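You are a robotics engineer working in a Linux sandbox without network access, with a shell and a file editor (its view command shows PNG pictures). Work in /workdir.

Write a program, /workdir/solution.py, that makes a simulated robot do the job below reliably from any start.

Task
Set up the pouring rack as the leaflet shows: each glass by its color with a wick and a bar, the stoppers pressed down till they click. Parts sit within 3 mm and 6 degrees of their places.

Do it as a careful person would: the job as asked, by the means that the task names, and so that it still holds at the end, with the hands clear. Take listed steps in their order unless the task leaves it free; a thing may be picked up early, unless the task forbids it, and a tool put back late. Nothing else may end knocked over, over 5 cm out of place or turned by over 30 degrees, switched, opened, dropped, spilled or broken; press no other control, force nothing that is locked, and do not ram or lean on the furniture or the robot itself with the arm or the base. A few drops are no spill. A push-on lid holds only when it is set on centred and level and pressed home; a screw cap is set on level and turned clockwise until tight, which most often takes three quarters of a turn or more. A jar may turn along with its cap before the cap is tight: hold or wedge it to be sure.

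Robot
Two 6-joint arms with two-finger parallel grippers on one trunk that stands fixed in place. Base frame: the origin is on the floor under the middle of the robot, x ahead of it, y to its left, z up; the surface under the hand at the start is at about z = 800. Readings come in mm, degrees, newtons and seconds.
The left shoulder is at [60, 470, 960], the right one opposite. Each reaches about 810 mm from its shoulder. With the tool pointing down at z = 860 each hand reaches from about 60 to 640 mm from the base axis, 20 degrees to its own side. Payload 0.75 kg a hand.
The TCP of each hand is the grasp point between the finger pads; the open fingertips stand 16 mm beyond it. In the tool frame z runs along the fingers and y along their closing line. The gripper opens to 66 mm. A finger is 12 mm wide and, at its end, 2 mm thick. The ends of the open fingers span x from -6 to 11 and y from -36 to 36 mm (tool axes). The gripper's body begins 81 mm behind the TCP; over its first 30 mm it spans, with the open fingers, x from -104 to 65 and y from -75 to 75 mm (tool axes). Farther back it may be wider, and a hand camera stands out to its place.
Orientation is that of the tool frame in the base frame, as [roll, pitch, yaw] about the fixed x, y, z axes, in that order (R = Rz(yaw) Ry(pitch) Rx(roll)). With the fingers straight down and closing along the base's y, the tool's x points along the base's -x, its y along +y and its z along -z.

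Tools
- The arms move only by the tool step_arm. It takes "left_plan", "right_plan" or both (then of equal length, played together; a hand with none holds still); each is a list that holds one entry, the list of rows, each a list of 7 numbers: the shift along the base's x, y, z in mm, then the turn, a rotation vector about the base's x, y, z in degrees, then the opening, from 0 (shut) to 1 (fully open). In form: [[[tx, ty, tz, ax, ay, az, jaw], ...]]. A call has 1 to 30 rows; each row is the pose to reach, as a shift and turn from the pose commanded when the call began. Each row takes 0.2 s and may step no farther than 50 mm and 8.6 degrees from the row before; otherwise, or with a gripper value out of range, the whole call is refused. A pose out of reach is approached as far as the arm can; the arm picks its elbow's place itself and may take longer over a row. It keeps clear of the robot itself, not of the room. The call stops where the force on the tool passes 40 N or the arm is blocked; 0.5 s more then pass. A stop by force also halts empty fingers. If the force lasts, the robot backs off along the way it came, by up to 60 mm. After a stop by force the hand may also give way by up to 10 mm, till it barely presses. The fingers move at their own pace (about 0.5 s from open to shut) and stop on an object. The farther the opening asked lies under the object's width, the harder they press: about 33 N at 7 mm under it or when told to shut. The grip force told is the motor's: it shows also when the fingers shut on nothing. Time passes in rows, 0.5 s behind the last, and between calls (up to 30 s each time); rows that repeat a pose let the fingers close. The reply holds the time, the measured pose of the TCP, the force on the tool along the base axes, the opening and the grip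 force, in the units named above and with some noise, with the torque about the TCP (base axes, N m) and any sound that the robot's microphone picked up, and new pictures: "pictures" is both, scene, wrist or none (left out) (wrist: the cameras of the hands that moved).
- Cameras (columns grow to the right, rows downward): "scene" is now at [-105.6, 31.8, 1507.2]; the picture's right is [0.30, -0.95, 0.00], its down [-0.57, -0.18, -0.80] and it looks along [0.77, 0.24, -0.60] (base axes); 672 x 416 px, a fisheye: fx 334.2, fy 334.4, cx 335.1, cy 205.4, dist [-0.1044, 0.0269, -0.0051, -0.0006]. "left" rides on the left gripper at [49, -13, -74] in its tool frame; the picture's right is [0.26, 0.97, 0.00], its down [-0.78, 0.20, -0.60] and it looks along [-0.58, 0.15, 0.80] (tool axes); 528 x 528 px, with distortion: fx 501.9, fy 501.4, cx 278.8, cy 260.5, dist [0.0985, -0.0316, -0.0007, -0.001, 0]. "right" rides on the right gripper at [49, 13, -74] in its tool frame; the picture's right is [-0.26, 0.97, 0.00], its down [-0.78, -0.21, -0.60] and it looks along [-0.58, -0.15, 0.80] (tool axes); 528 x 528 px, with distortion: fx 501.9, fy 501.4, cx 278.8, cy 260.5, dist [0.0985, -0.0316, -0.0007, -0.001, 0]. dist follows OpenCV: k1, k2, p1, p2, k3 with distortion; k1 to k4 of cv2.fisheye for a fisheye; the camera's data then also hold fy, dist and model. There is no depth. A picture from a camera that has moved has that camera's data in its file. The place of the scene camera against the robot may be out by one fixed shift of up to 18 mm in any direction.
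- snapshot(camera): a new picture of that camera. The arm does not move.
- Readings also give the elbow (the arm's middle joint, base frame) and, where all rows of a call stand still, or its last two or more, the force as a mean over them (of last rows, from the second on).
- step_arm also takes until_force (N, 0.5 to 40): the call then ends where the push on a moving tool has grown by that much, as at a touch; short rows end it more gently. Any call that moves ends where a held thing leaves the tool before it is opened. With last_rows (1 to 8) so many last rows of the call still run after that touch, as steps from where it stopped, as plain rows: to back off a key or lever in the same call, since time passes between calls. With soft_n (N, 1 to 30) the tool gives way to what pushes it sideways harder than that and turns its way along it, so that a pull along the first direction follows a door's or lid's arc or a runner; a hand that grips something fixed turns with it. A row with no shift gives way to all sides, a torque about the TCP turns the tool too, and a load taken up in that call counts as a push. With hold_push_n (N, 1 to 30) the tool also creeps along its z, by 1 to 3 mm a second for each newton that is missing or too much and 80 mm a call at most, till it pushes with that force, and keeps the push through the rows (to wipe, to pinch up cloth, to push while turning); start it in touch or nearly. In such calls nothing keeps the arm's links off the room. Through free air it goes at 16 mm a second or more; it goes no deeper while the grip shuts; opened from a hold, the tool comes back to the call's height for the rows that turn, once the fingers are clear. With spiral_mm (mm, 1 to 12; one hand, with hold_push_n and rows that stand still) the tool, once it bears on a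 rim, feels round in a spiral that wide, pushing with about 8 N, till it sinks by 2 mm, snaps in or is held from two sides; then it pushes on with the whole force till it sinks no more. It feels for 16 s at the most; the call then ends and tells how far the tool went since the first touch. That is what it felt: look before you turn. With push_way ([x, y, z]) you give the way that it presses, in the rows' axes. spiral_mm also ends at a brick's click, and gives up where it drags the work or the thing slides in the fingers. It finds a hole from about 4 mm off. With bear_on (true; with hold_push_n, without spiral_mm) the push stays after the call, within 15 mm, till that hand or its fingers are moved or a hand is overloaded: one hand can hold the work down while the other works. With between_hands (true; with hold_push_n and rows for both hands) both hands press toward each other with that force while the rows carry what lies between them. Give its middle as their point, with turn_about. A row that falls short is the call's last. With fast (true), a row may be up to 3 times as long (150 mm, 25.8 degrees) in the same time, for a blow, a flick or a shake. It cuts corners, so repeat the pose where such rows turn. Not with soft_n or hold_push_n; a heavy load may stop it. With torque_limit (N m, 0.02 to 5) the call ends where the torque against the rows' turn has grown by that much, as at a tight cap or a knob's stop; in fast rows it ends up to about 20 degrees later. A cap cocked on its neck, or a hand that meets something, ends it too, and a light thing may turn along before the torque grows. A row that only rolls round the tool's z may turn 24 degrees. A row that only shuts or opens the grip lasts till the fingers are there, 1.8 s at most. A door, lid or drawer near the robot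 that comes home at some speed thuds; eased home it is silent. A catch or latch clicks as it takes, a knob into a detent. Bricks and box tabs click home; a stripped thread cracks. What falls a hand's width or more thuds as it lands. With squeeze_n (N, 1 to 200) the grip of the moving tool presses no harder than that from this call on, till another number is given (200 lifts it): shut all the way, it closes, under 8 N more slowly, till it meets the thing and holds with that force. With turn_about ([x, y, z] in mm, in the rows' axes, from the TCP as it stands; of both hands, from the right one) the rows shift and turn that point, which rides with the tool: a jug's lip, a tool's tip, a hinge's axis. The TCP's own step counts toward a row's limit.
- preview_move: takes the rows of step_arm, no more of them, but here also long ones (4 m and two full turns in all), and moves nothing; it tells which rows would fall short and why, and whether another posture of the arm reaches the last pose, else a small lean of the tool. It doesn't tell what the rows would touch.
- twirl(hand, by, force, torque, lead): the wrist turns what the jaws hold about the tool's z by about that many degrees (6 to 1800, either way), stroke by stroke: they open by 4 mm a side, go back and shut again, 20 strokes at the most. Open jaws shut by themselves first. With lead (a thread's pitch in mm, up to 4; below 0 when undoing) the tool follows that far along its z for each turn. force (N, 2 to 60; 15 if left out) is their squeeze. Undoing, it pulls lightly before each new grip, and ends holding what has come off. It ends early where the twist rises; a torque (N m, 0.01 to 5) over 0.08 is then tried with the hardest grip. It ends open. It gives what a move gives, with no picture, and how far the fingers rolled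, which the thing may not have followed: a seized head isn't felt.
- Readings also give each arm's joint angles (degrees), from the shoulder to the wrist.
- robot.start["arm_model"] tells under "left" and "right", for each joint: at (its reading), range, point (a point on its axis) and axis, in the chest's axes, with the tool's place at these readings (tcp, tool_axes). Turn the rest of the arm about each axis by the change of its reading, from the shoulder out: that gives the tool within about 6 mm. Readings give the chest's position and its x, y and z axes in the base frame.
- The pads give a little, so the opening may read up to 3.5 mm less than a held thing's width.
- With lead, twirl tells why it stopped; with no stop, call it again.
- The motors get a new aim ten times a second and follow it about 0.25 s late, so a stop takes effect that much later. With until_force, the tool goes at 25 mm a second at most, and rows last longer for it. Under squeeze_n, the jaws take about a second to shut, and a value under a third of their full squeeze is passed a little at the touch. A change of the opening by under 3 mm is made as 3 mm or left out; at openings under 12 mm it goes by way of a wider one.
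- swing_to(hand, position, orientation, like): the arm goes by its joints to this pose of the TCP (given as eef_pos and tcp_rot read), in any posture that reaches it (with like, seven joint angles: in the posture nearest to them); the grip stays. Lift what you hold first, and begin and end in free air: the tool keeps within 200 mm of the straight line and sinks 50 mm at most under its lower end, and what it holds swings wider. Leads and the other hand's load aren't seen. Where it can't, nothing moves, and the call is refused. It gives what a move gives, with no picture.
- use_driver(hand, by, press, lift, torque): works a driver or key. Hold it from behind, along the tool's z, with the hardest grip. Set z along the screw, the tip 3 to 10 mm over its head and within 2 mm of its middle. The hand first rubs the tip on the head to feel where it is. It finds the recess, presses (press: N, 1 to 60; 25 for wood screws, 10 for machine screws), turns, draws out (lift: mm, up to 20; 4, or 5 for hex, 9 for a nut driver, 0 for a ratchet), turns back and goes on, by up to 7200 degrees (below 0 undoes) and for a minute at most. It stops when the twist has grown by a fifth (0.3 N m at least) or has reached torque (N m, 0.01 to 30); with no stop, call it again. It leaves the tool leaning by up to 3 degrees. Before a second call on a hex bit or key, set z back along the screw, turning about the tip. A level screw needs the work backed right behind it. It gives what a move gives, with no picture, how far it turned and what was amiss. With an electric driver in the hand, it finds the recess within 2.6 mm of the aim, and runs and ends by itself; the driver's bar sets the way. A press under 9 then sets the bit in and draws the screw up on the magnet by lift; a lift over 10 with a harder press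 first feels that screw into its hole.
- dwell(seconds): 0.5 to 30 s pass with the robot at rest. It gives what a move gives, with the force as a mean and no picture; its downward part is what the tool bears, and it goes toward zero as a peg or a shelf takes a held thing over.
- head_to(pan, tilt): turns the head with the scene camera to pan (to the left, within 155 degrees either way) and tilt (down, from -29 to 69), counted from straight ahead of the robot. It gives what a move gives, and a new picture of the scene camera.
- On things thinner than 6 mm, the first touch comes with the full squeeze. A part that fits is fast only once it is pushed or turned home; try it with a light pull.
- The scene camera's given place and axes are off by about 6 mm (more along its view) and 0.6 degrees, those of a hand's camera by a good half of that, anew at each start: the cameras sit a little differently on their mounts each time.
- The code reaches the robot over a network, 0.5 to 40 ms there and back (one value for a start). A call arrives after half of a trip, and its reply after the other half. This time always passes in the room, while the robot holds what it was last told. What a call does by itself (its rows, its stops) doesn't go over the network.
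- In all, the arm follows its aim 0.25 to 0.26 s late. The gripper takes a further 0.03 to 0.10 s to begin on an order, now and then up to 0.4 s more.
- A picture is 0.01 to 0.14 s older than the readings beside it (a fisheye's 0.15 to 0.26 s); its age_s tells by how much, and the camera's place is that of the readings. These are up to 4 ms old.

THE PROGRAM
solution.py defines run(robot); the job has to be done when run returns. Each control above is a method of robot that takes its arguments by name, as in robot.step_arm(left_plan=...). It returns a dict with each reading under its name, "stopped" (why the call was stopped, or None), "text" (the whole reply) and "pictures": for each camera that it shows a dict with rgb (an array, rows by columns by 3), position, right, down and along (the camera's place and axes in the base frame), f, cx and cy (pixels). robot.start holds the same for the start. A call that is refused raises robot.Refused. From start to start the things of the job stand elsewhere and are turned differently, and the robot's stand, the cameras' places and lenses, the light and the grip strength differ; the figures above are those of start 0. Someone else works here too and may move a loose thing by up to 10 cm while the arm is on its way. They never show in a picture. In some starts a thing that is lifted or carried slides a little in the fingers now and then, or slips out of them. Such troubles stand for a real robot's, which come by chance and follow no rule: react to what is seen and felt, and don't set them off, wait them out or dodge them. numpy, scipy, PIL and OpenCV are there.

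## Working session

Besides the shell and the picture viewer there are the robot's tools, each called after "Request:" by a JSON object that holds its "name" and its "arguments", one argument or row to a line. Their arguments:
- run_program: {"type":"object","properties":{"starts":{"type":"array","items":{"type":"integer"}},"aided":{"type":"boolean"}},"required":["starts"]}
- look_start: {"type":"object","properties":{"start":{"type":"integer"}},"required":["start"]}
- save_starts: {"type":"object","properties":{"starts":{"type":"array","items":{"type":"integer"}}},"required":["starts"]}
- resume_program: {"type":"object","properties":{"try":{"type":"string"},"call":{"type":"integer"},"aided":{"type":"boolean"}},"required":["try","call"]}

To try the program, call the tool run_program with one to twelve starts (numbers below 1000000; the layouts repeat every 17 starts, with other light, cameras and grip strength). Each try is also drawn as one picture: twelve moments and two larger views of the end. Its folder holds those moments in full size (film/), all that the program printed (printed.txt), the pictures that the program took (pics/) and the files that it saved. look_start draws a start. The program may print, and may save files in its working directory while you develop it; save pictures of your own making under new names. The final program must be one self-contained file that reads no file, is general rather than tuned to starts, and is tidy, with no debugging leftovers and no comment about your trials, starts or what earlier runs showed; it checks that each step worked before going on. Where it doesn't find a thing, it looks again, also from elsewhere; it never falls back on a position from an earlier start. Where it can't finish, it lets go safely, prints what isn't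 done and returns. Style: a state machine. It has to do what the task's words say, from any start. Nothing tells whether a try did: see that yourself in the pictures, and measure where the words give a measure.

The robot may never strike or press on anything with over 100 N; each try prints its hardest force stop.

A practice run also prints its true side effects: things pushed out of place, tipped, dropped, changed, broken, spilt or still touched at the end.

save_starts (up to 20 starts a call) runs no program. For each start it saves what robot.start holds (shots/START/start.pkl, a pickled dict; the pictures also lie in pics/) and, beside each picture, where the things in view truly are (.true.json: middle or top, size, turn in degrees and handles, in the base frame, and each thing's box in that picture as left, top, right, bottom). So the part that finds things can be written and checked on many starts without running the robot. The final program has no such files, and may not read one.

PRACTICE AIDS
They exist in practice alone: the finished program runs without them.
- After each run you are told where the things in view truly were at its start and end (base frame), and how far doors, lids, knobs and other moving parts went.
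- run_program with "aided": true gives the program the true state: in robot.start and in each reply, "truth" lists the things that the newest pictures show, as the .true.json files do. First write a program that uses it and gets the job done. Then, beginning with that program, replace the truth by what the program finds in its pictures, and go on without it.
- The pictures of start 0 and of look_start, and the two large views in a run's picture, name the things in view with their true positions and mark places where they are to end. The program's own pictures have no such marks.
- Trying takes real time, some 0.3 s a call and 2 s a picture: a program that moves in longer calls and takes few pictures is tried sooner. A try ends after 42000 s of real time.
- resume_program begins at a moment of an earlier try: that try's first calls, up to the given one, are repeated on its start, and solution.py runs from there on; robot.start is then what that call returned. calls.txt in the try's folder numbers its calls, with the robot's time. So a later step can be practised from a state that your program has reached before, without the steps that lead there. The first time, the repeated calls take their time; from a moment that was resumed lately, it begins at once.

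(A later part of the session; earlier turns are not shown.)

View /workdir/tmp/scenes0.png

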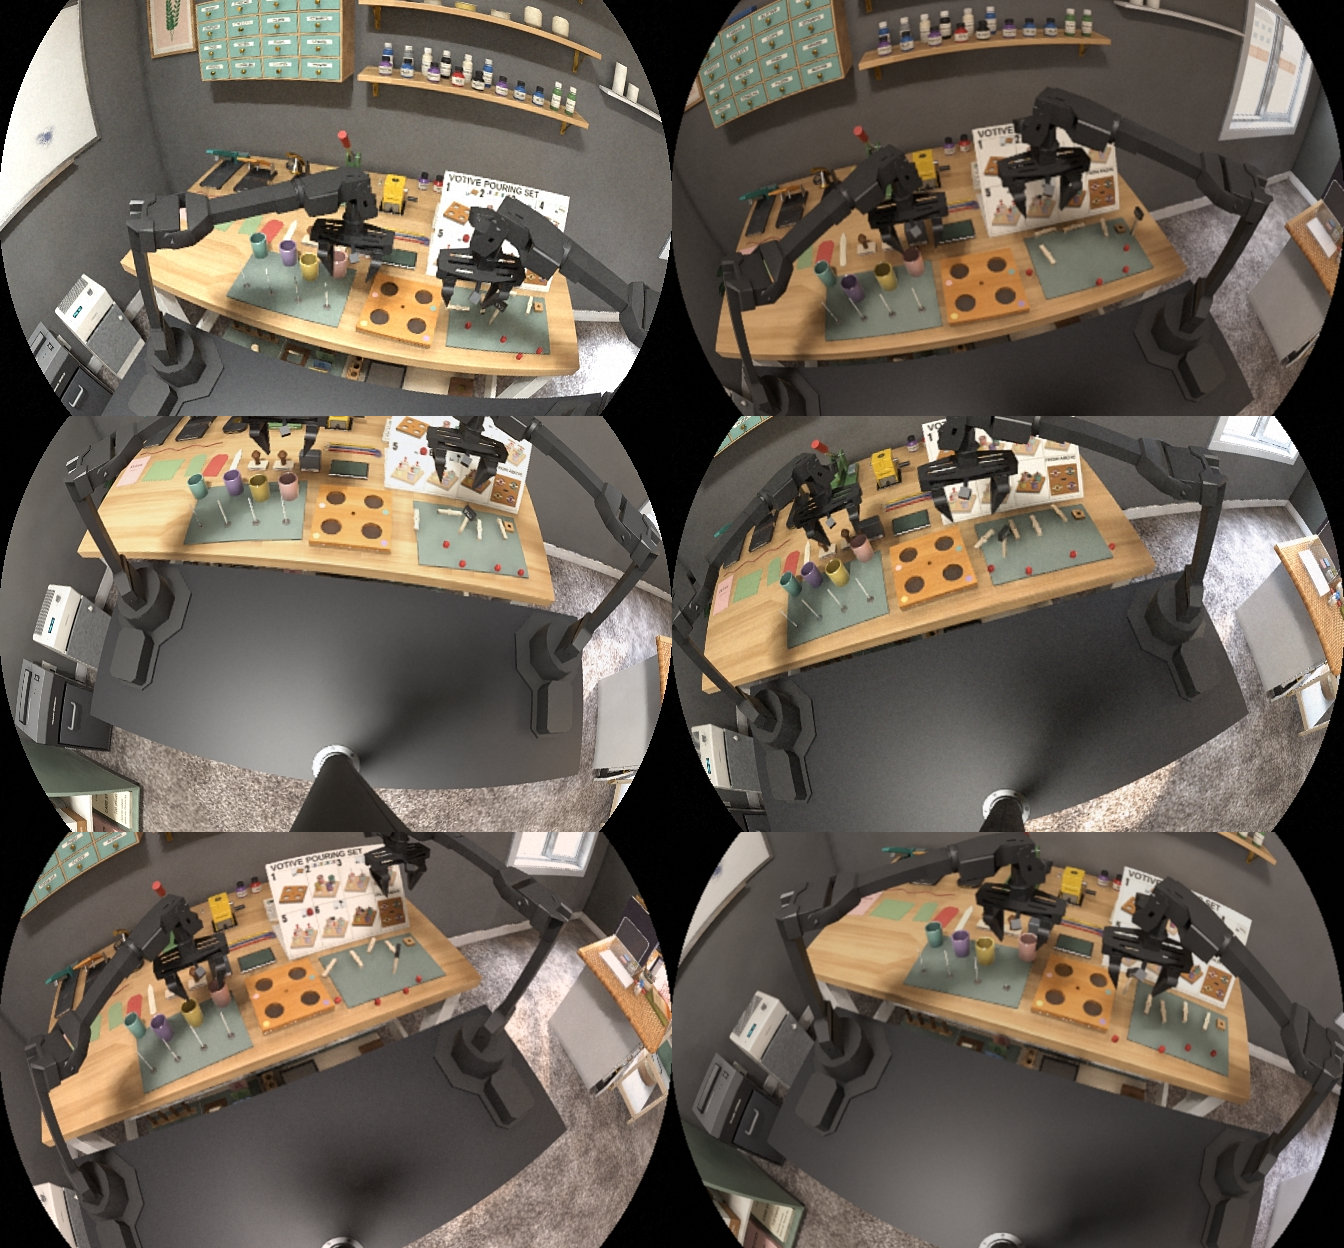

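View /workdir/tmp/scenes1.png

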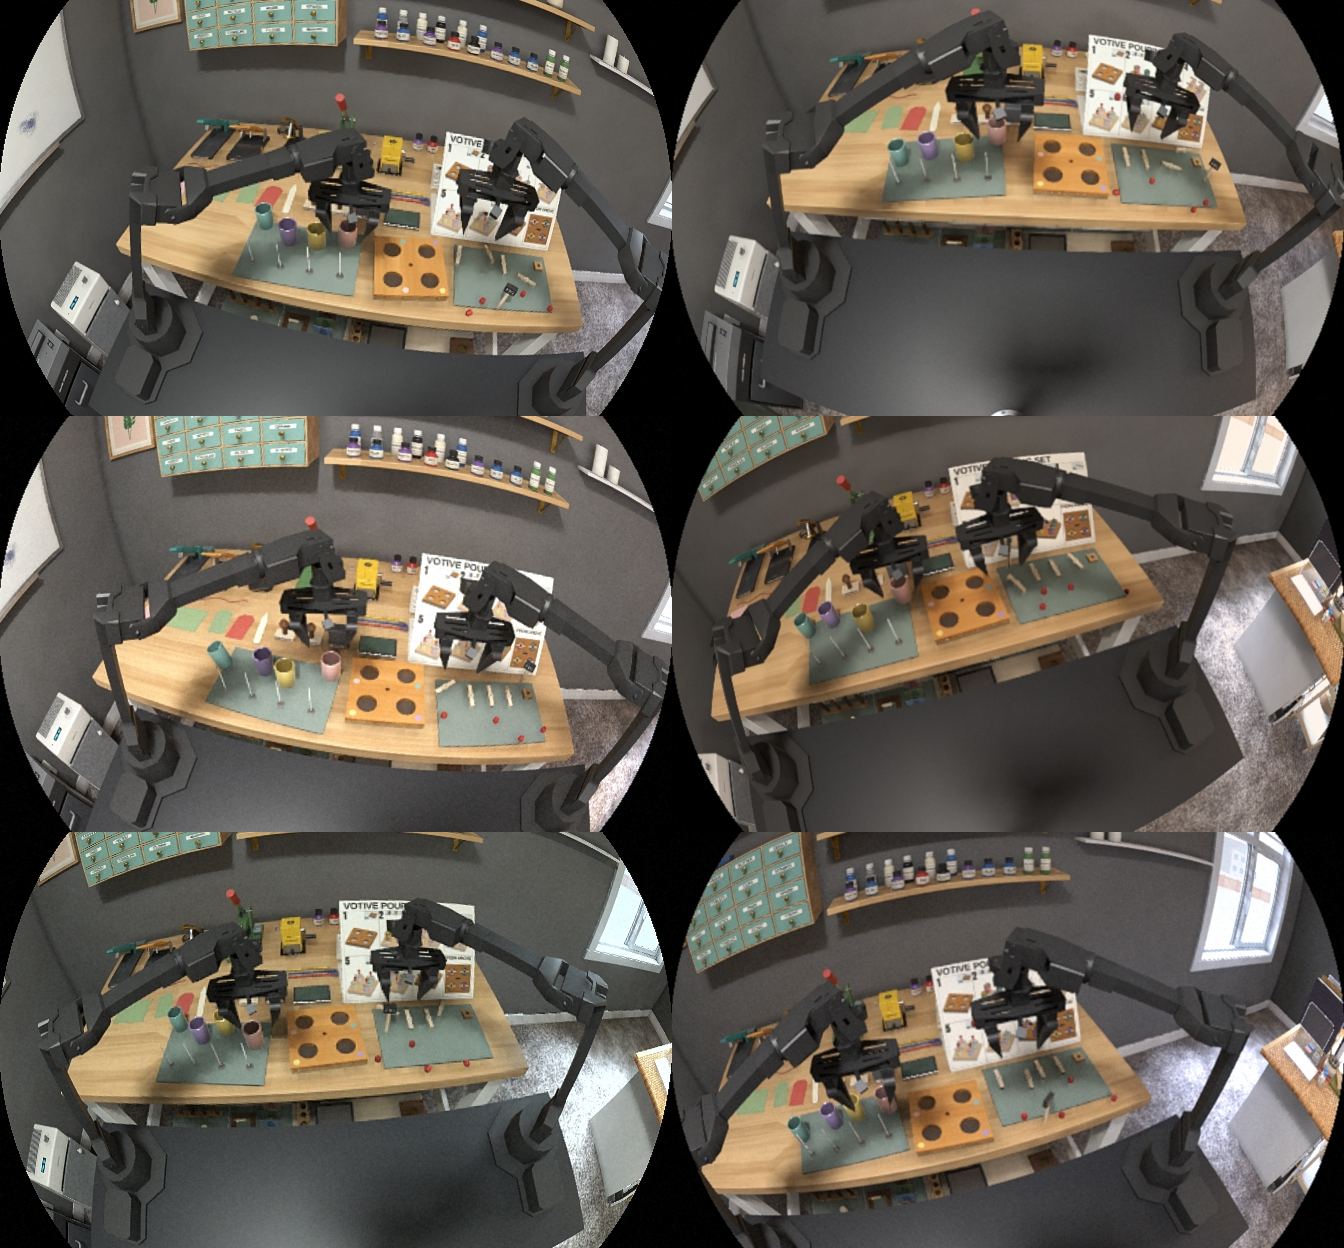

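View /workdir/tmp/scenes2.png

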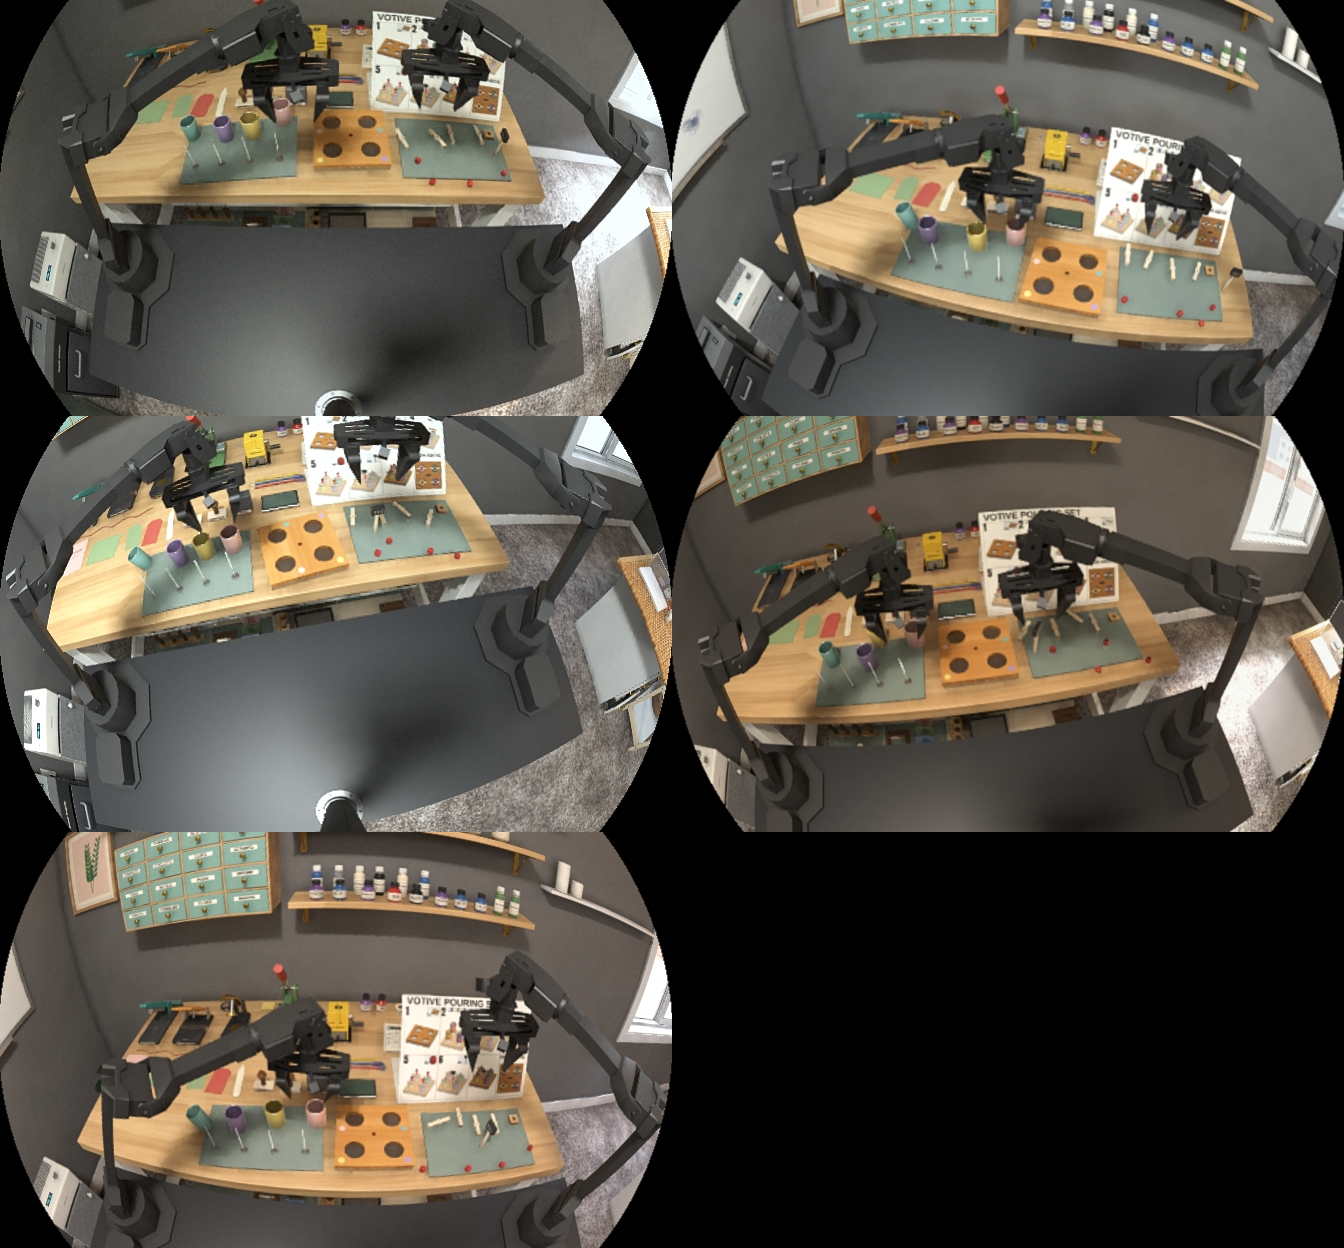

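```bash
cd /workdir; grep -v -E "glass \[|votive wick" tmp/truth_all.txt | sed -n '65,200p' | sed 's/\.0//g'
cat > solution.py <<'EOF'
import numpy as np
from scipy.spatial.transform import Rotation as Rot

def run(robot):
    s = robot.start
    def rot(rpy): return Rot.from_euler('xyz', rpy, degrees=True)
    R0 = rot([180,0,180])
    def look(pos, pitch, yaw=0):
        R = Rot.from_euler('z', yaw, degrees=True)*Rot.from_euler('y', -pitch, degrees=True)*R0
        try:
            r = robot.swing_to(hand='right', position=list(pos), orientation=list(R.as_euler('xyz', degrees=True)))
            print(r['text'])
            robot.snapshot(camera='right')
        except robot.Refused as e:
            print('refused', e)
    look([420,-230,1060], 10)
    look([470,-160,1040], 10)
    look([470,-300,1040], 10)
    look([500,-160,960], 5)
    look([500,-260,960], 5)
    look([500,-360,960], 5)
    look([250,-400,1100], 0)
    r = robot.head_to(pan=0, tilt=50)
    print(r['text'])
EOF
```

```text
start 7
    pouring rack [435, -131, 814] [190, 190, 28] -91 0 [800, 828]
    scent marker [414, -549, 857] [34, 12, 99] -127 0 [808, 907]
    wick bar [457, -440, 814] [68, 16, 12] 73 0 [808, 820]
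    wick bar [475, -355, 814] [68, 16, 12] 0 0 [808, 820]
    wick bar [475, -295, 814] [68, 16, 12] 0 0 [808, 820]
    wick bar [533, -515, 811] [68, 16, 12] -77 10 [800, 822]
    wick stopper [357, -248, 807] [16, 16, 15] -169 90 [797, 818]
    wick stopper [399, -361, 815] [16, 16, 15] 57 0 [808, 823]
start 8
    pouring rack [393, -27, 814] [190, 190, 28] -88 0 [800, 828]
    scent marker [461, -420, 857] [34, 12, 99] 55 0 [808, 907]
    wick bar [408, -255, 814] [68, 16, 12] 3 0 [808, 820]
    wick bar [411, -315, 814] [68, 16, 12] 3 0 [808, 820]
    wick bar [414, -375, 814] [68, 16, 12] 3 0 [808, 820]
    wick bar [430, -183, 814] [68, 16, 12] -52 0 [808, 820]
    wick stopper [335, -326, 815] [16, 16, 15] -43 0 [808, 823]
    wick stopper [342, -178, 815] [16, 16, 15] -90 0 [808, 823]
start 9
    pouring rack [429, -88, 814] [190, 190, 28] -87 0 [800, 828]
    scent marker [523, -244, 857] [34, 12, 99] 156 0 [808, 907]
    wick bar [452, -243, 814] [68, 16, 12] 19 0 [808, 820]
    wick bar [475, -365, 814] [68, 16, 12] 0 0 [808, 820]
    wick bar [475, -305, 814] [68, 16, 12] 0 0 [808, 820]
    wick bar [486, -437, 814] [68, 16, 12] -167 0 [808, 820]
    wick stopper [357, -282, 815] [16, 16, 15] -81 0 [808, 823]
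    wick stopper [403, -304, 815] [16, 16, 15] -67 0 [808, 823]
start 10
    bar board [430, -320, 810] [320, 205, 20] -90 0 [800, 820]
    pouring rack [434, -18, 814] [190, 190, 28] -86 0 [800, 828]
    scent marker [446, -185, 857] [34, 12, 99] -96 0 [808, 907]
    wick bar [475, -315, 814] [68, 16, 12] 0 0 [808, 820]
    wick bar [475, -255, 814] [68, 16, 12] 0 0 [808, 820]
    wick bar [511, -365, 814] [68, 16, 12] -31 0 [808, 820]
    wick bar [515, -202, 814] [68, 16, 12] -125 0 [808, 820]
    wick stopper [391, -245, 815] [16, 16, 15] 42 0 [808, 823]
start 11
    pouring rack [401, -38, 814] [190, 190, 28] -93 0 [800, 828]
    scent marker [321, -271, 849] [34, 12, 99] 126 0 [800, 899]
    wick bar [458, -279, 814] [68, 16, 12] -8 0 [808, 820]
    wick bar [480, -381, 814] [68, 16, 12] -1 0 [808, 820]
    wick bar [482, -321, 814] [68, 16, 12] -1 0 [808, 820]
    wick bar [484, -201, 814] [68, 16, 12] -1 0 [808, 820]
    wick stopper [320, -317, 807] [16, 16, 15] -169 0 [800, 815]
    wick stopper [345, -222, 815] [16, 16, 15] 70 0 [808, 823]
start 12
    pouring rack [443, -32, 814] [190, 190, 28] -88 0 [800, 828]
    scent marker [413, -444, 857] [34, 12, 99] -1 0 [808, 907]
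    wick bar [447, -168, 814] [68, 16, 12] 18 0 [808, 820]
    wick bar [454, -270, 814] [68, 16, 12] -150 0 [808, 820]
    wick bar [475, -315, 814] [68, 16, 12] 0 0 [808, 820]
    wick bar [479, -408, 814] [68, 16, 12] -172 0 [808, 820]
    wick stopper [315, -235, 807] [16, 16, 15] 19 0 [800, 815]
    wick stopper [375, -203, 815] [16, 16, 15] -90 0 [808, 823]
start 13
    pouring rack [357, -19, 814] [190, 190, 28] -92 0 [800, 828]
    scent marker [384, -490, 849] [34, 12, 99] 79 0 [800, 899]
    wick bar [427, -312, 814] [68, 16, 12] -1 0 [808, 820]
    wick bar [428, -394, 814] [68, 16, 12] 156 0 [808, 820]
    wick bar [447, -239, 814] [68, 16, 12] 158 0 [808, 820]
    wick bar [457, -177, 814] [68, 16, 12] -3 0 [808, 820]
    wick stopper [267, -399, 807] [16, 16, 15] 106 90 [797, 818]
    wick stopper [290, -329, 815] [16, 16, 15] 65 0 [808, 823]
start 14
    pouring rack [405, -25, 814] [190, 190, 28] 7 0 [800, 828]
    scent marker [423, -223, 857] [34, 12, 99] 98 0 [808, 907]
    wick bar [453, -395, 814] [68, 16, 12] 148 0 [808, 820]
    wick bar [479, -257, 814] [68, 16, 12] -1 0 [808, 820]
    wick bar [484, -178, 814] [68, 16, 12] -13 0 [808, 820]
    wick bar [493, -322, 814] [68, 16, 12] -157 0 [808, 820]
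    wick stopper [351, -211, 815] [16, 16, 15] 23 0 [808, 823]
    wick stopper [385, -251, 815] [16, 16, 15] -71 0 [808, 823]
start 15
    pouring rack [430, -30, 814] [190, 190, 28] -90 0 [800, 828]
    scent marker [409, -182, 857] [34, 12, 99] -36 0 [808, 907]
    wick bar [475, -375, 814] [68, 16, 12] 0 0 [808, 820]
    wick bar [475, -255, 814] [68, 16, 12] 0 0 [808, 820]
    wick bar [482, -170, 811] [68, 16, 12] 144 12 [800, 823]
    wick bar [509, -323, 814] [68, 16, 12] -149 0 [808, 820]
    wick stopper [317, -333, 807] [16, 16, 15] -90 90 [797, 818]
    wick stopper [402, -230, 815] [16, 16, 15] -67 0 [808, 823]
start 16
    pouring rack [380, -80, 814] [190, 190, 28] -90 0 [800, 828]
    scent marker [336, -370, 857] [34, 12, 99] 13 0 [808, 907]
    wick bar [404, -430, 814] [68, 16, 12] -1 0 [808, 820]
    wick bar [405, -370, 814] [68, 16, 12] -1 0 [808, 820]
    wick bar [423, -261, 814] [68, 16, 12] 109 0 [808, 820]
    wick bar [439, -325, 811] [68, 16, 12] -4 6 [802, 821]
    wick stopper [268, -419, 815] [16, 16, 15] 108 0 [808, 823]
    wick stopper [270, -318, 815] [16, 16, 15] -79 0 [808, 823]
```

Request:
{"name": "run_program", "arguments": {
  "starts": [0],
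  "aided": true
}}

```text
start 0: the program ran to its end; ended at 10 s after 15 calls; force stops 0; side effects: none; picture: runs/003_start0/film.png
truly, at the start (base frame, mm): pouring rack middle [412.0, 20.0, 814.0], turned -94.0 degrees; pink votive glass middle [501.0, 218.0, 841.0], turned -75.0 degrees; wick bar middle [448.0, -131.0, 811.0], turned -94.0 degrees; teal votive glass middle [503.0, 462.0, 841.0], turned 114.0 degrees; votive wick middle [372.0, 366.0, 857.0], turned -89.0 degrees; wick bar middle [475.0, -205.0, 814.0], turned 0.0 degrees; yellow votive glass middle [468.0, 289.0, 841.0], turned -89.0 degrees; votive wick middle [373.0, 288.0, 857.0], turned -89.0 degrees; wick bar middle [530.0, -283.0, 814.0], turned -95.0 degrees; purple votive glass middle [501.0, 365.0, 841.0], turned -116.0 degrees; votive wick middle [374.0, 210.0, 857.0], turned -89.0 degrees; wick bar middle [489.0, -362.0, 814.0], turned -18.0 degrees; scent marker middle [411.0, -228.0, 857.0], turned 51.0 degrees; wick stopper middle [394.0, -164.0, 815.0], turned 47.0 degrees; wick stopper middle [362.0, -270.0, 815.0], turned -132.0 degrees; wick stopper middle [316.0, -324.0, 807.0], turned -59.0 degrees
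truly, at the end (base frame, mm): pouring rack middle [412.0, 20.0, 814.0], turned -94.0 degrees; pink votive glass middle [501.0, 218.0, 841.0], turned -75.0 degrees; votive wick middle [371.0, 444.0, 857.0], turned -89.0 degrees; wick bar middle [448.0, -131.0, 811.0], turned -94.0 degrees; teal votive glass middle [503.0, 462.0, 841.0], turned 114.0 degrees; votive wick middle [372.0, 366.0, 857.0], turned -89.0 degrees; wick bar middle [475.0, -205.0, 814.0], turned 0.0 degrees; yellow votive glass middle [468.0, 289.0, 841.0], turned -89.0 degrees; votive wick middle [373.0, 288.0, 857.0], turned -89.0 degrees; wick bar middle [530.0, -283.0, 814.0], turned -95.0 degrees; purple votive glass middle [501.0, 365.0, 841.0], turned -116.0 degrees; votive wick middle [374.0, 210.0, 857.0], turned -89.0 degrees; wick bar middle [489.0, -362.0, 814.0], turned -18.0 degrees; scent marker middle [411.0, -228.0, 857.0], turned 51.0 degrees; wick stopper middle [362.0, -270.0, 815.0], turned -132.0 degrees; wick stopper middle [316.0, -324.0, 807.0], turned -59.0 degrees
7, -0.2]
right_wrist_torque: [-0.05, 0.06, -0.01]
right_grip_width: 66.0
right_grasp_force: 0.1
right_joint angles: [26.4, 25.7, 0.0, 76.0, -2.3, 75.8, 27.1]
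right_elbow: [224.9, -387.9, 1204.0]
chest position: [-0.2, -0.1, 960.1]
chest axes: [[1.0, 0.0, 0.0], [0.0, 1.0, 0.0], [0.0, 0.0, 1.0]]
head pan, tilt: [17.4, 36.6]
clock: 7.1
left_eef_pos: [326.9, 134.9, 1017.7]
left_tcp_rot: [179.1, -0.7, 179.9]
left_wrist_force: [-0.4, 0.3, -0.3]
left_wrist_torque: [0.05, 0.01, -0.02]
left_grip_width: 66.0
left_grasp_force: 0.1
left_joint angles: [51.5, 14.6, 0.0, 78.9, 0.0, 87.7, 51.3]
left_elbow: [143.0, 366.1, 1235.1]
right_eef_pos: [499.4, -361.8, 946.1]
right_tcp_rot: [-179.5, 3.2, 179.6]
right_wrist_force: [5.2, 1.1, 0.5]
right_wrist_torque: [-0.06, 0.03, 0.02]
right_grip_width: 66.0
right_grasp_force: 0.0
right_joint angles: [14.4, 18.8, 0.0, 86.6, -1.3, 71.8, 15.1]
right_elbow: [208.0, -432.1, 1225.0]
chest position: [-0.2, -0.1, 960.1]
chest axes: [[1.0, 0.0, 0.0], [0.0, 1.0, 0.0], [0.0, 0.0, 1.0]]
head pan, tilt: [17.4, 36.6]
clock: 8.8
left_eef_pos: [326.9, 134.8, 1017.7]
left_tcp_rot: [179.1, -0.7, 179.9]
left_wrist_force: [-0.3, 0.2, -0.4]
left_wrist_torque: [0.07, 0.01, 0.03]
left_grip_width: 66.0
left_grasp_force: 0.0
left_joint angles: [51.5, 14.6, 0.0, 78.9, 0.0, 87.7, 51.3]
left_elbow: [143.0, 366.1, 1235.1]
right_eef_pos: [252.3, -400.4, 1096.8]
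right_tcp_rot: [-179.7, -0.3, -179.8]
right_wrist_force: [3.1, 0.8, 1.7]
right_wrist_torque: [-0.04, -0.06, 0.05]
right_grip_width: 66.0
right_grasp_force: 0.1
right_joint angles: [20.0, -28.5, 0.0, 109.9, -0.1, 99.0, 19.8]
right_elbow: [-24.8, -500.9, 1251.8]
chest position: [-0.2, -0.1, 960.1]
chest axes: [[1.0, -0.0001, 0.0], [0.0001, 1.0, 0.0], [0.0, 0.0, 1.0]]
head pan, tilt: [17.4, 36.6]
clock: 10.0
left_eef_pos: [327.0, 134.8, 1017.7]
left_tcp_rot: [179.1, -0.7, 179.9]
left_wrist_force: [0.5, 0.1, -0.3]
left_wrist_torque: [0.06, -0.01, 0.04]
left_grip_width: 66.0
left_grasp_force: 0.1
left_joint angles: [51.5, 14.6, 0.0, 78.9, 0.0, 87.7, 51.3]
left_elbow: [143.0, 366.1, 1235.1]
right_eef_pos: [251.2, -400.7, 1096.7]
right_tcp_rot: [-179.7, -0.4, -179.8]
right_wrist_force: [1.8, -0.7, 1.6]
right_wrist_torque: [0.02, -0.1, 0.02]
right_grip_width: 66.0
right_grasp_force: 0.1
right_joint angles: [20.0, -28.6, 0.0, 110.0, -0.1, 99.1, 19.8]
right_elbow: [-26.1, -501.1, 1252.1]
chest position: [-0.2, -0.1, 960.1]
chest axes: [[1.0, 0.0, 0.0], [0.0, 1.0, 0.0], [0.0, 0.0, 1.0]]
head pan, tilt: [0.1, 50.1]
```

```bash
cd /workdir; ls -R runs/003_start0; cat runs/003_start0/calls.txt; python3 -c "
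from PIL import Image
import glob
fs=sorted(glob.glob('runs/003_start0/pics/*right.png'))
print(fs)
im=Image.new('RGB',(528*3,528*2))
for i,f in enumerate(fs[-7:-1]):
    im.paste(Image.open(f).rotate(180),((i%3)*528,(i//3)*528))
im.save('tmp/a.png')
"
```

```text
runs/003_start0:
calls.txt
film
film.png
pics
printed.txt
solution.py

runs/003_start0/film:
00_0s.png
01_0s.png
02_6s.png
03_6s.png
04_6s.png
05_6s.png
06_10s.png
07_10s.png
08_10s.png
09_10s.png
10_10s.png
11_10s.png

runs/003_start0/pics:
000_left.json
000_left.png
000_right.json
000_right.png
000_scene.json
000_scene.png
002_right.json
002_right.png
004_right.json
004_right.png
006_right.json
006_right.png
008_right.json
008_right.png
011_right.json
011_right.png
013_right.json
013_right.png
015_right.json
015_right.png
016_scene.json
016_scene.png
1 1.2 s swing_to
2 1.2 s snapshot
3 2.4 s swing_to
4 2.5 s snapshot
5 3.7 s swing_to
6 3.7 s snapshot
7 5.0 s swing_to
8 5.0 s snapshot
9 6.1 s swing_to
10 6.1 s snapshot
11 7.1 s swing_to
12 7.1 s snapshot
13 8.8 s swing_to
14 8.8 s snapshot
15 10.0 s head_to
['runs/003_start0/pics/000_right.png', 'runs/003_start0/pics/002_right.png', 'runs/003_start0/pics/004_right.png', 'runs/003_start0/pics/006_right.png', 'runs/003_start0/pics/008_right.png', 'runs/003_start0/pics/011_right.png', 'runs/003_start0/pics/013_right.png', 'runs/003_start0/pics/015_right.png']
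```

View /workdir/tmp/a.png

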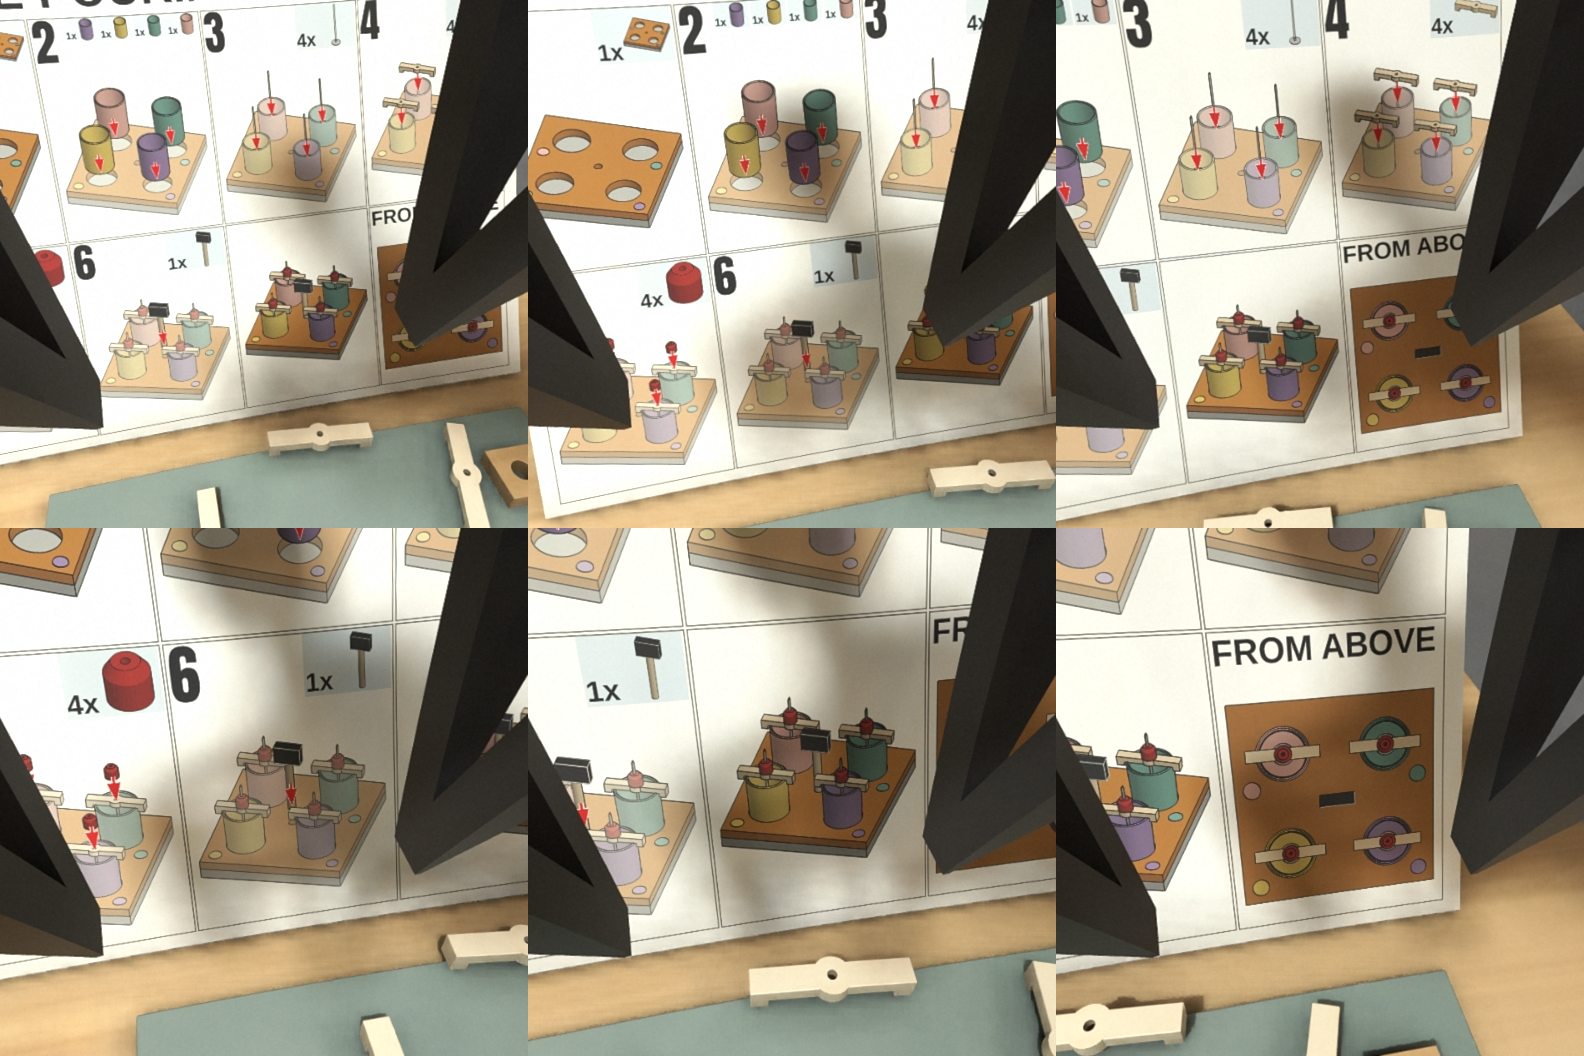

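View /workdir/runs/003_start0/film.png

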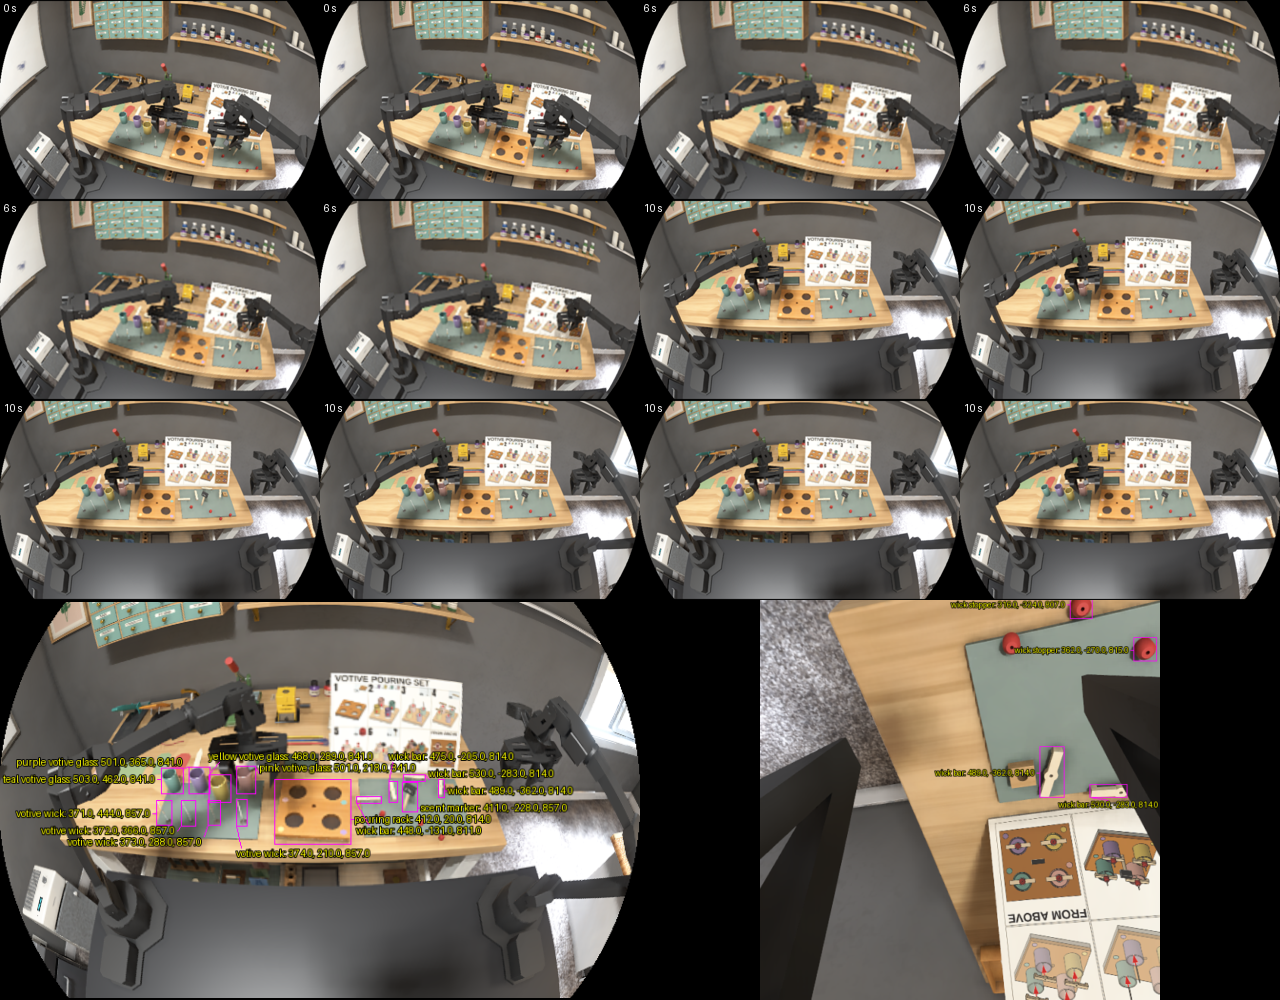

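```bash
cd /workdir
cat > explib.py <<'EOF'
import numpy as np, pickle, cv2
from scipy.spatial.transform import Rotation as Rot
def pose(R, p):
    T=np.eye(4); T[:3,:3]=R; T[:3,3]=p; return T
def rpy(a): return Rot.from_euler('xyz',a,degrees=True).as_matrix()
def rv(v): return Rot.from_rotvec(np.asarray(v,float),degrees=True).as_matrix()
def logr(R): return Rot.from_matrix(R).as_rotvec(degrees=True)
DOWN=np.diag([-1.,1,-1])
def down(yaw=0,pitch=0,roll=0): return rv([0,0,yaw])@rv([0,-pitch,0])@rv([roll,0,0])@DOWN
def campose(p): return pose(np.c_[p['right'],p['down'],p['along']],p['position'])
class Bot:
    def __init__(s,robot):
        s.robot=robot; s.r=robot.start; s.log=[]; s.jaw={'left':1.,'right':1.}
        s.cmd={h:s.tcp(h) for h in ('left','right')}
        s.X={h:np.linalg.inv(s.tcp(h))@campose(s.r['pictures'][h]) for h in ('left','right') if h in s.r.get('pictures',{})}
        s.keep('start',s.r)
    def keep(s,tag,r):
        s.r=r if 'left_eef_pos' in r else s.r
        s.log.append((tag,{k:v for k,v in r.items()},{h:s.cmd[h].copy() for h in s.cmd}))
        return r
    def tcp(s,h): return pose(rpy(s.r[h+'_tcp_rot']),s.r[h+'_eef_pos'])
    def swing(s,h,T):
        try:
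            r=s.robot.swing_to(hand=h,position=[float(x) for x in T[:3,3]],orientation=[float(x) for x in Rot.from_matrix(T[:3,:3]).as_euler('xyz',degrees=True)])
            s.cmd[h]=T.copy(); s.keep('swing',r); return True
        except s.robot.Refused as e:
            print('refused',e); return False
    def rows(s,h,rows,tag='rows',**kw):
        r=s.robot.step_arm(**{h+'_plan':[[[float(x) for x in row] for row in rows]]},**kw)
        row=rows[-1]; s.cmd[h]=pose(rv(row[3:6])@s.cmd[h][:3,:3],s.cmd[h][:3,3]+np.array(row[:3])); s.jaw[h]=row[6]
        s.keep(tag,r)
        if r['stopped']: print('stopped',r['stopped'])
        return r
    def shift(s,h,d,a=(0,0,0),jaw=None,step=30,hold=0,**kw):
        d=np.array(d,float);a=np.array(a,float); jaw=s.jaw[h] if jaw is None else jaw
        n=int(max(1,np.ceil(np.linalg.norm(d)/step),np.ceil(np.linalg.norm(a)/8)))
        rows=[list(d*(i+1)/n)+list(a*(i+1)/n)+[jaw] for i in range(n)]
        return s.rows(h,rows+[rows[-1]]*hold,**kw)
    def goto(s,h,T,it=2,**kw):
        for i in range(it):
            C=s.cmd[h] if i==0 else s.tcp(h)
            s.shift(h,T[:3,3]-C[:3,3],logr(T[:3,:3]@C[:3,:3].T),**kw)
    def snap(s,c,tag='snap'):
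        r=s.robot.snapshot(camera=c); s.keep(tag,r); return r
    def look(s,h,target,dist,R,tag='look'):
        Rc=R@s.X[h][:3,:3]
        C=pose(Rc,np.array(target)-dist*Rc[:,2])
        T=C@np.linalg.inv(s.X[h])
        if s.swing(h,T):
            s.goto(h,T,it=2)
            return s.snap(h,tag)
    def save(s,name='log.pkl'): pickle.dump(s.log,open(name,'wb'))
EOF
cat > exp.py <<'EOF'
def run(robot):
    b=Bot(robot)
    b.swing('left',pose(down(),[250,350,1080]))
    # friction test
    h='right'
    b.swing(h,pose(down(),[380,0,930]))
    def show(tag):
        T=b.tcp(h); C=b.cmd[h]
        print(tag,np.round(C[:3,3],2),np.round(T[:3,3],2),np.round(logr(T[:3,:3]@C[:3,:3].T),2),b.r[h+'_wrist_force'],b.r['clock'])
    show('swing')
    for ax in range(3):
        for sgn,n in ((1,10),(-1,16),(1,6)):
            for i in range(n):
                d=np.zeros(3); d[ax]=sgn*1.0
                b.shift(h,d); show(f'ax{ax}')
    for i in range(4):
        b.keep('dwell',robot.dwell(seconds=2)); show('dwell')
    print(b.r['text'])
    for tgt,dist,R in [([412,20,828],260,down(0,-20)),([412,20,828],140,down(0,-10)),([475,-205,814],135,down(0,-10)),([394,-164,815],130,down(0,-10)),([411,-228,880],160,down(0,0)),([411,-228,860],200,down(40,20)),([448,-131,814],150,down(0,20))]:
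        b.look('right',tgt,dist,R)
    b.swing('right',pose(down(),[250,-350,1080]))
    for tgt,dist,R in [([468,289,841],170,down(0,-30)),([468,289,841],200,down(0,0)),([374,210,857],190,down(0,0)),([374,210,857],190,down(-60,25)),([412,20,828],200,down(-60,20))]:
        b.look('left',tgt,dist,R)
    b.save()
EOF
cat explib.py exp.py > solution.py
```

```text
(no output)
```

Request:
{"name": "run_program", "arguments": {
  "starts": [0],
  "aided": true
}}

```text
start 0: the program ran to its end; ended at 115 s after 145 calls; force stops 0; side effects: none; picture: runs/004_start0/film.png
truly, at the start (base frame, mm): pouring rack middle [412.0, 20.0, 814.0], turned -94.0 degrees; pink votive glass middle [501.0, 218.0, 841.0], turned -75.0 degrees; wick bar middle [448.0, -131.0, 811.0], turned -94.0 degrees; teal votive glass middle [503.0, 462.0, 841.0], turned 114.0 degrees; votive wick middle [372.0, 366.0, 857.0], turned -89.0 degrees; wick bar middle [475.0, -205.0, 814.0], turned 0.0 degrees; yellow votive glass middle [468.0, 289.0, 841.0], turned -89.0 degrees; votive wick middle [373.0, 288.0, 857.0], turned -89.0 degrees; wick bar middle [530.0, -283.0, 814.0], turned -95.0 degrees; purple votive glass middle [501.0, 365.0, 841.0], turned -116.0 degrees; votive wick middle [374.0, 210.0, 857.0], turned -89.0 degrees; wick bar middle [489.0, -362.0, 814.0], turned -18.0 degrees; scent marker middle [411.0, -228.0, 857.0], turned 51.0 degrees; wick stopper middle [394.0, -164.0, 815.0], turned 47.0 degrees; wick stopper middle [362.0, -270.0, 815.0], turned -132.0 degrees; wick stopper middle [316.0, -324.0, 807.0], turned -59.0 degrees
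truly, at the end (base frame, mm): pouring rack middle [412.0, 20.0, 814.0], turned -94.0 degrees; pink votive glass middle [501.0, 218.0, 841.0], turned -75.0 degrees; wick bar middle [447.0, -134.0, 811.0], turned -93.0 degrees; teal votive glass middle [503.0, 462.0, 841.0], turned 114.0 degrees; votive wick middle [372.0, 366.0, 857.0], turned -89.0 degrees; wick bar middle [475.0, -205.0, 814.0], turned 0.0 degrees; yellow votive glass middle [468.0, 289.0, 841.0], turned -89.0 degrees; votive wick middle [373.0, 288.0, 857.0], turned -89.0 degrees; wick bar middle [530.0, -283.0, 814.0], turned -95.0 degrees; purple votive glass middle [501.0, 365.0, 841.0], turned -116.0 degrees; wick bar middle [489.0, -362.0, 814.0], turned -18.0 degrees; scent marker middle [350.0, -183.0, 814.0], turned 45.0 degrees; wick stopper middle [394.0, -164.0, 815.0], turned 47.0 degrees; wick stopper middle [362.0, -270.0, 815.0], turned -131.0 degrees; wick stopper middle [316.0, -324.0, 807.0], turned -59.0 degrees; wick stopper middle [332.0, -387.0, 815.0], turned -90.0 degrees
7   0.11] [2.1, 2.3, 1.6] 63.0
ax2 [380.   0. 931.] [ 3.793e+02 -9.000e-01  9.217e+02] [-1.    0.6   0.11] [1.0, 1.1, 1.3] 63.7
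ax2 [380.   0. 930.] [ 3.796e+02 -6.000e-01  9.211e+02] [-1.    0.6   0.11] [0.7, 1.3, 1.7] 64.4
ax2 [380.   0. 929.] [ 3.793e+02 -8.000e-01  9.192e+02] [-1.1   0.7   0.11] [1.0, 0.9, 2.4] 65.1
ax2 [380.   0. 928.] [ 3.794e+02 -6.000e-01  9.191e+02] [-1.    0.6   0.11] [0.5, -0.1, 0.7] 65.9
ax2 [380.   0. 927.] [ 3.795e+02 -3.000e-01  9.184e+02] [-0.9  0.6  0.1] [0.7, 1.1, 1.6] 66.6
ax2 [380.   0. 926.] [379.2  -1.2 913.9] [-1.2   0.8   0.11] [2.6, 2.9, 1.4] 67.3
ax2 [380.   0. 925.] [379.  -1. 913.] [-1.3   0.8   0.11] [1.4, 3.1, 1.0] 68.1
ax2 [380.   0. 924.] [379.   -1.2 911.3] [-1.3   0.8   0.11] [1.8, 3.5, 0.9] 68.8
ax2 [380.   0. 925.] [378.5  -2.  911.2] [-1.5   0.9   0.11] [-1.1, -3.1, 0.3] 69.5
ax2 [380.   0. 926.] [378.4  -2.  911.2] [-1.5   0.9   0.11] [1.3, 0.6, 1.0] 70.2
ax2 [380.   0. 927.] [378.2  -2.4 911.2] [-1.6   1.    0.11] [-0.2, -1.1, -0.7] 71.0
ax2 [380.   0. 928.] [377.8  -2.7 911.9] [-1.7   1.1   0.12] [-3.2, -5.1, -0.7] 71.7
ax2 [380.   0. 929.] [378.2  -2.6 913.4] [-1.7   1.1   0.12] [-3.2, -5.8, -1.1] 72.4
ax2 [380.   0. 930.] [378.   -2.9 913.5] [-1.8   1.1   0.12] [-4.2, -4.4, -2.3] 73.2
dwell [380.   0. 930.] [378.1  -2.8 913.9] [-1.7   1.1   0.12] [-2.5, -3.9, -0.8] 75.7
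dwell [380.   0. 930.] [378.   -2.5 914. ] [-1.7   1.1   0.12] [-1.6, -4.3, -1.0] 78.2
dwell [380.   0. 930.] [378.1  -2.4 914.3] [-1.6   1.    0.11] [-2.0, -2.7, -1.5] 80.7
dwell [380.   0. 930.] [378.2  -2.3 914.7] [-1.6   1.    0.11] [-1.1, -2.1, -1.1] 83.2
clock: 83.2
left_eef_pos: [249.5, 350.0, 1076.1]
left_tcp_rot: [179.5, -0.7, 180.0]
left_wrist_force: [0.4, -0.5, -0.5]
left_mean force: [0.17, -0.19, 0.11]
left_wrist_torque: [0.02, 0.04, 0.02]
left_grip_width: 66.0
left_grasp_force: 0.0
left_joint angles: [32.3, -24.9, 0.0, 111.3, 0.0, 94.5, 32.2]
left_elbow: [-1.0, 509.0, 1257.2]
right_eef_pos: [378.2, -2.3, 914.7]
right_tcp_rot: [-178.4, -1.0, -179.9]
right_wrist_force: [-1.1, -2.1, -1.1]
right_mean force: [-1.91, -2.66, -0.87]
right_wrist_torque: [0.05, -0.01, 0.0]
right_grip_width: 66.0
right_grasp_force: 0.0
right_joint angles: [55.8, 51.9, 0.0, 35.1, 0.0, 94.9, 55.6]
right_elbow: [212.8, -245.0, 1098.0]
chest position: [-0.2, -0.1, 960.1]
chest axes: [[1.0, 0.0, 0.0], [0.0, 1.0, 0.0], [0.0, 0.0, 1.0]]
head pan, tilt: [17.4, 36.6]
refused it found no way there; nothing moved
refused it found no way there; nothing moved
```

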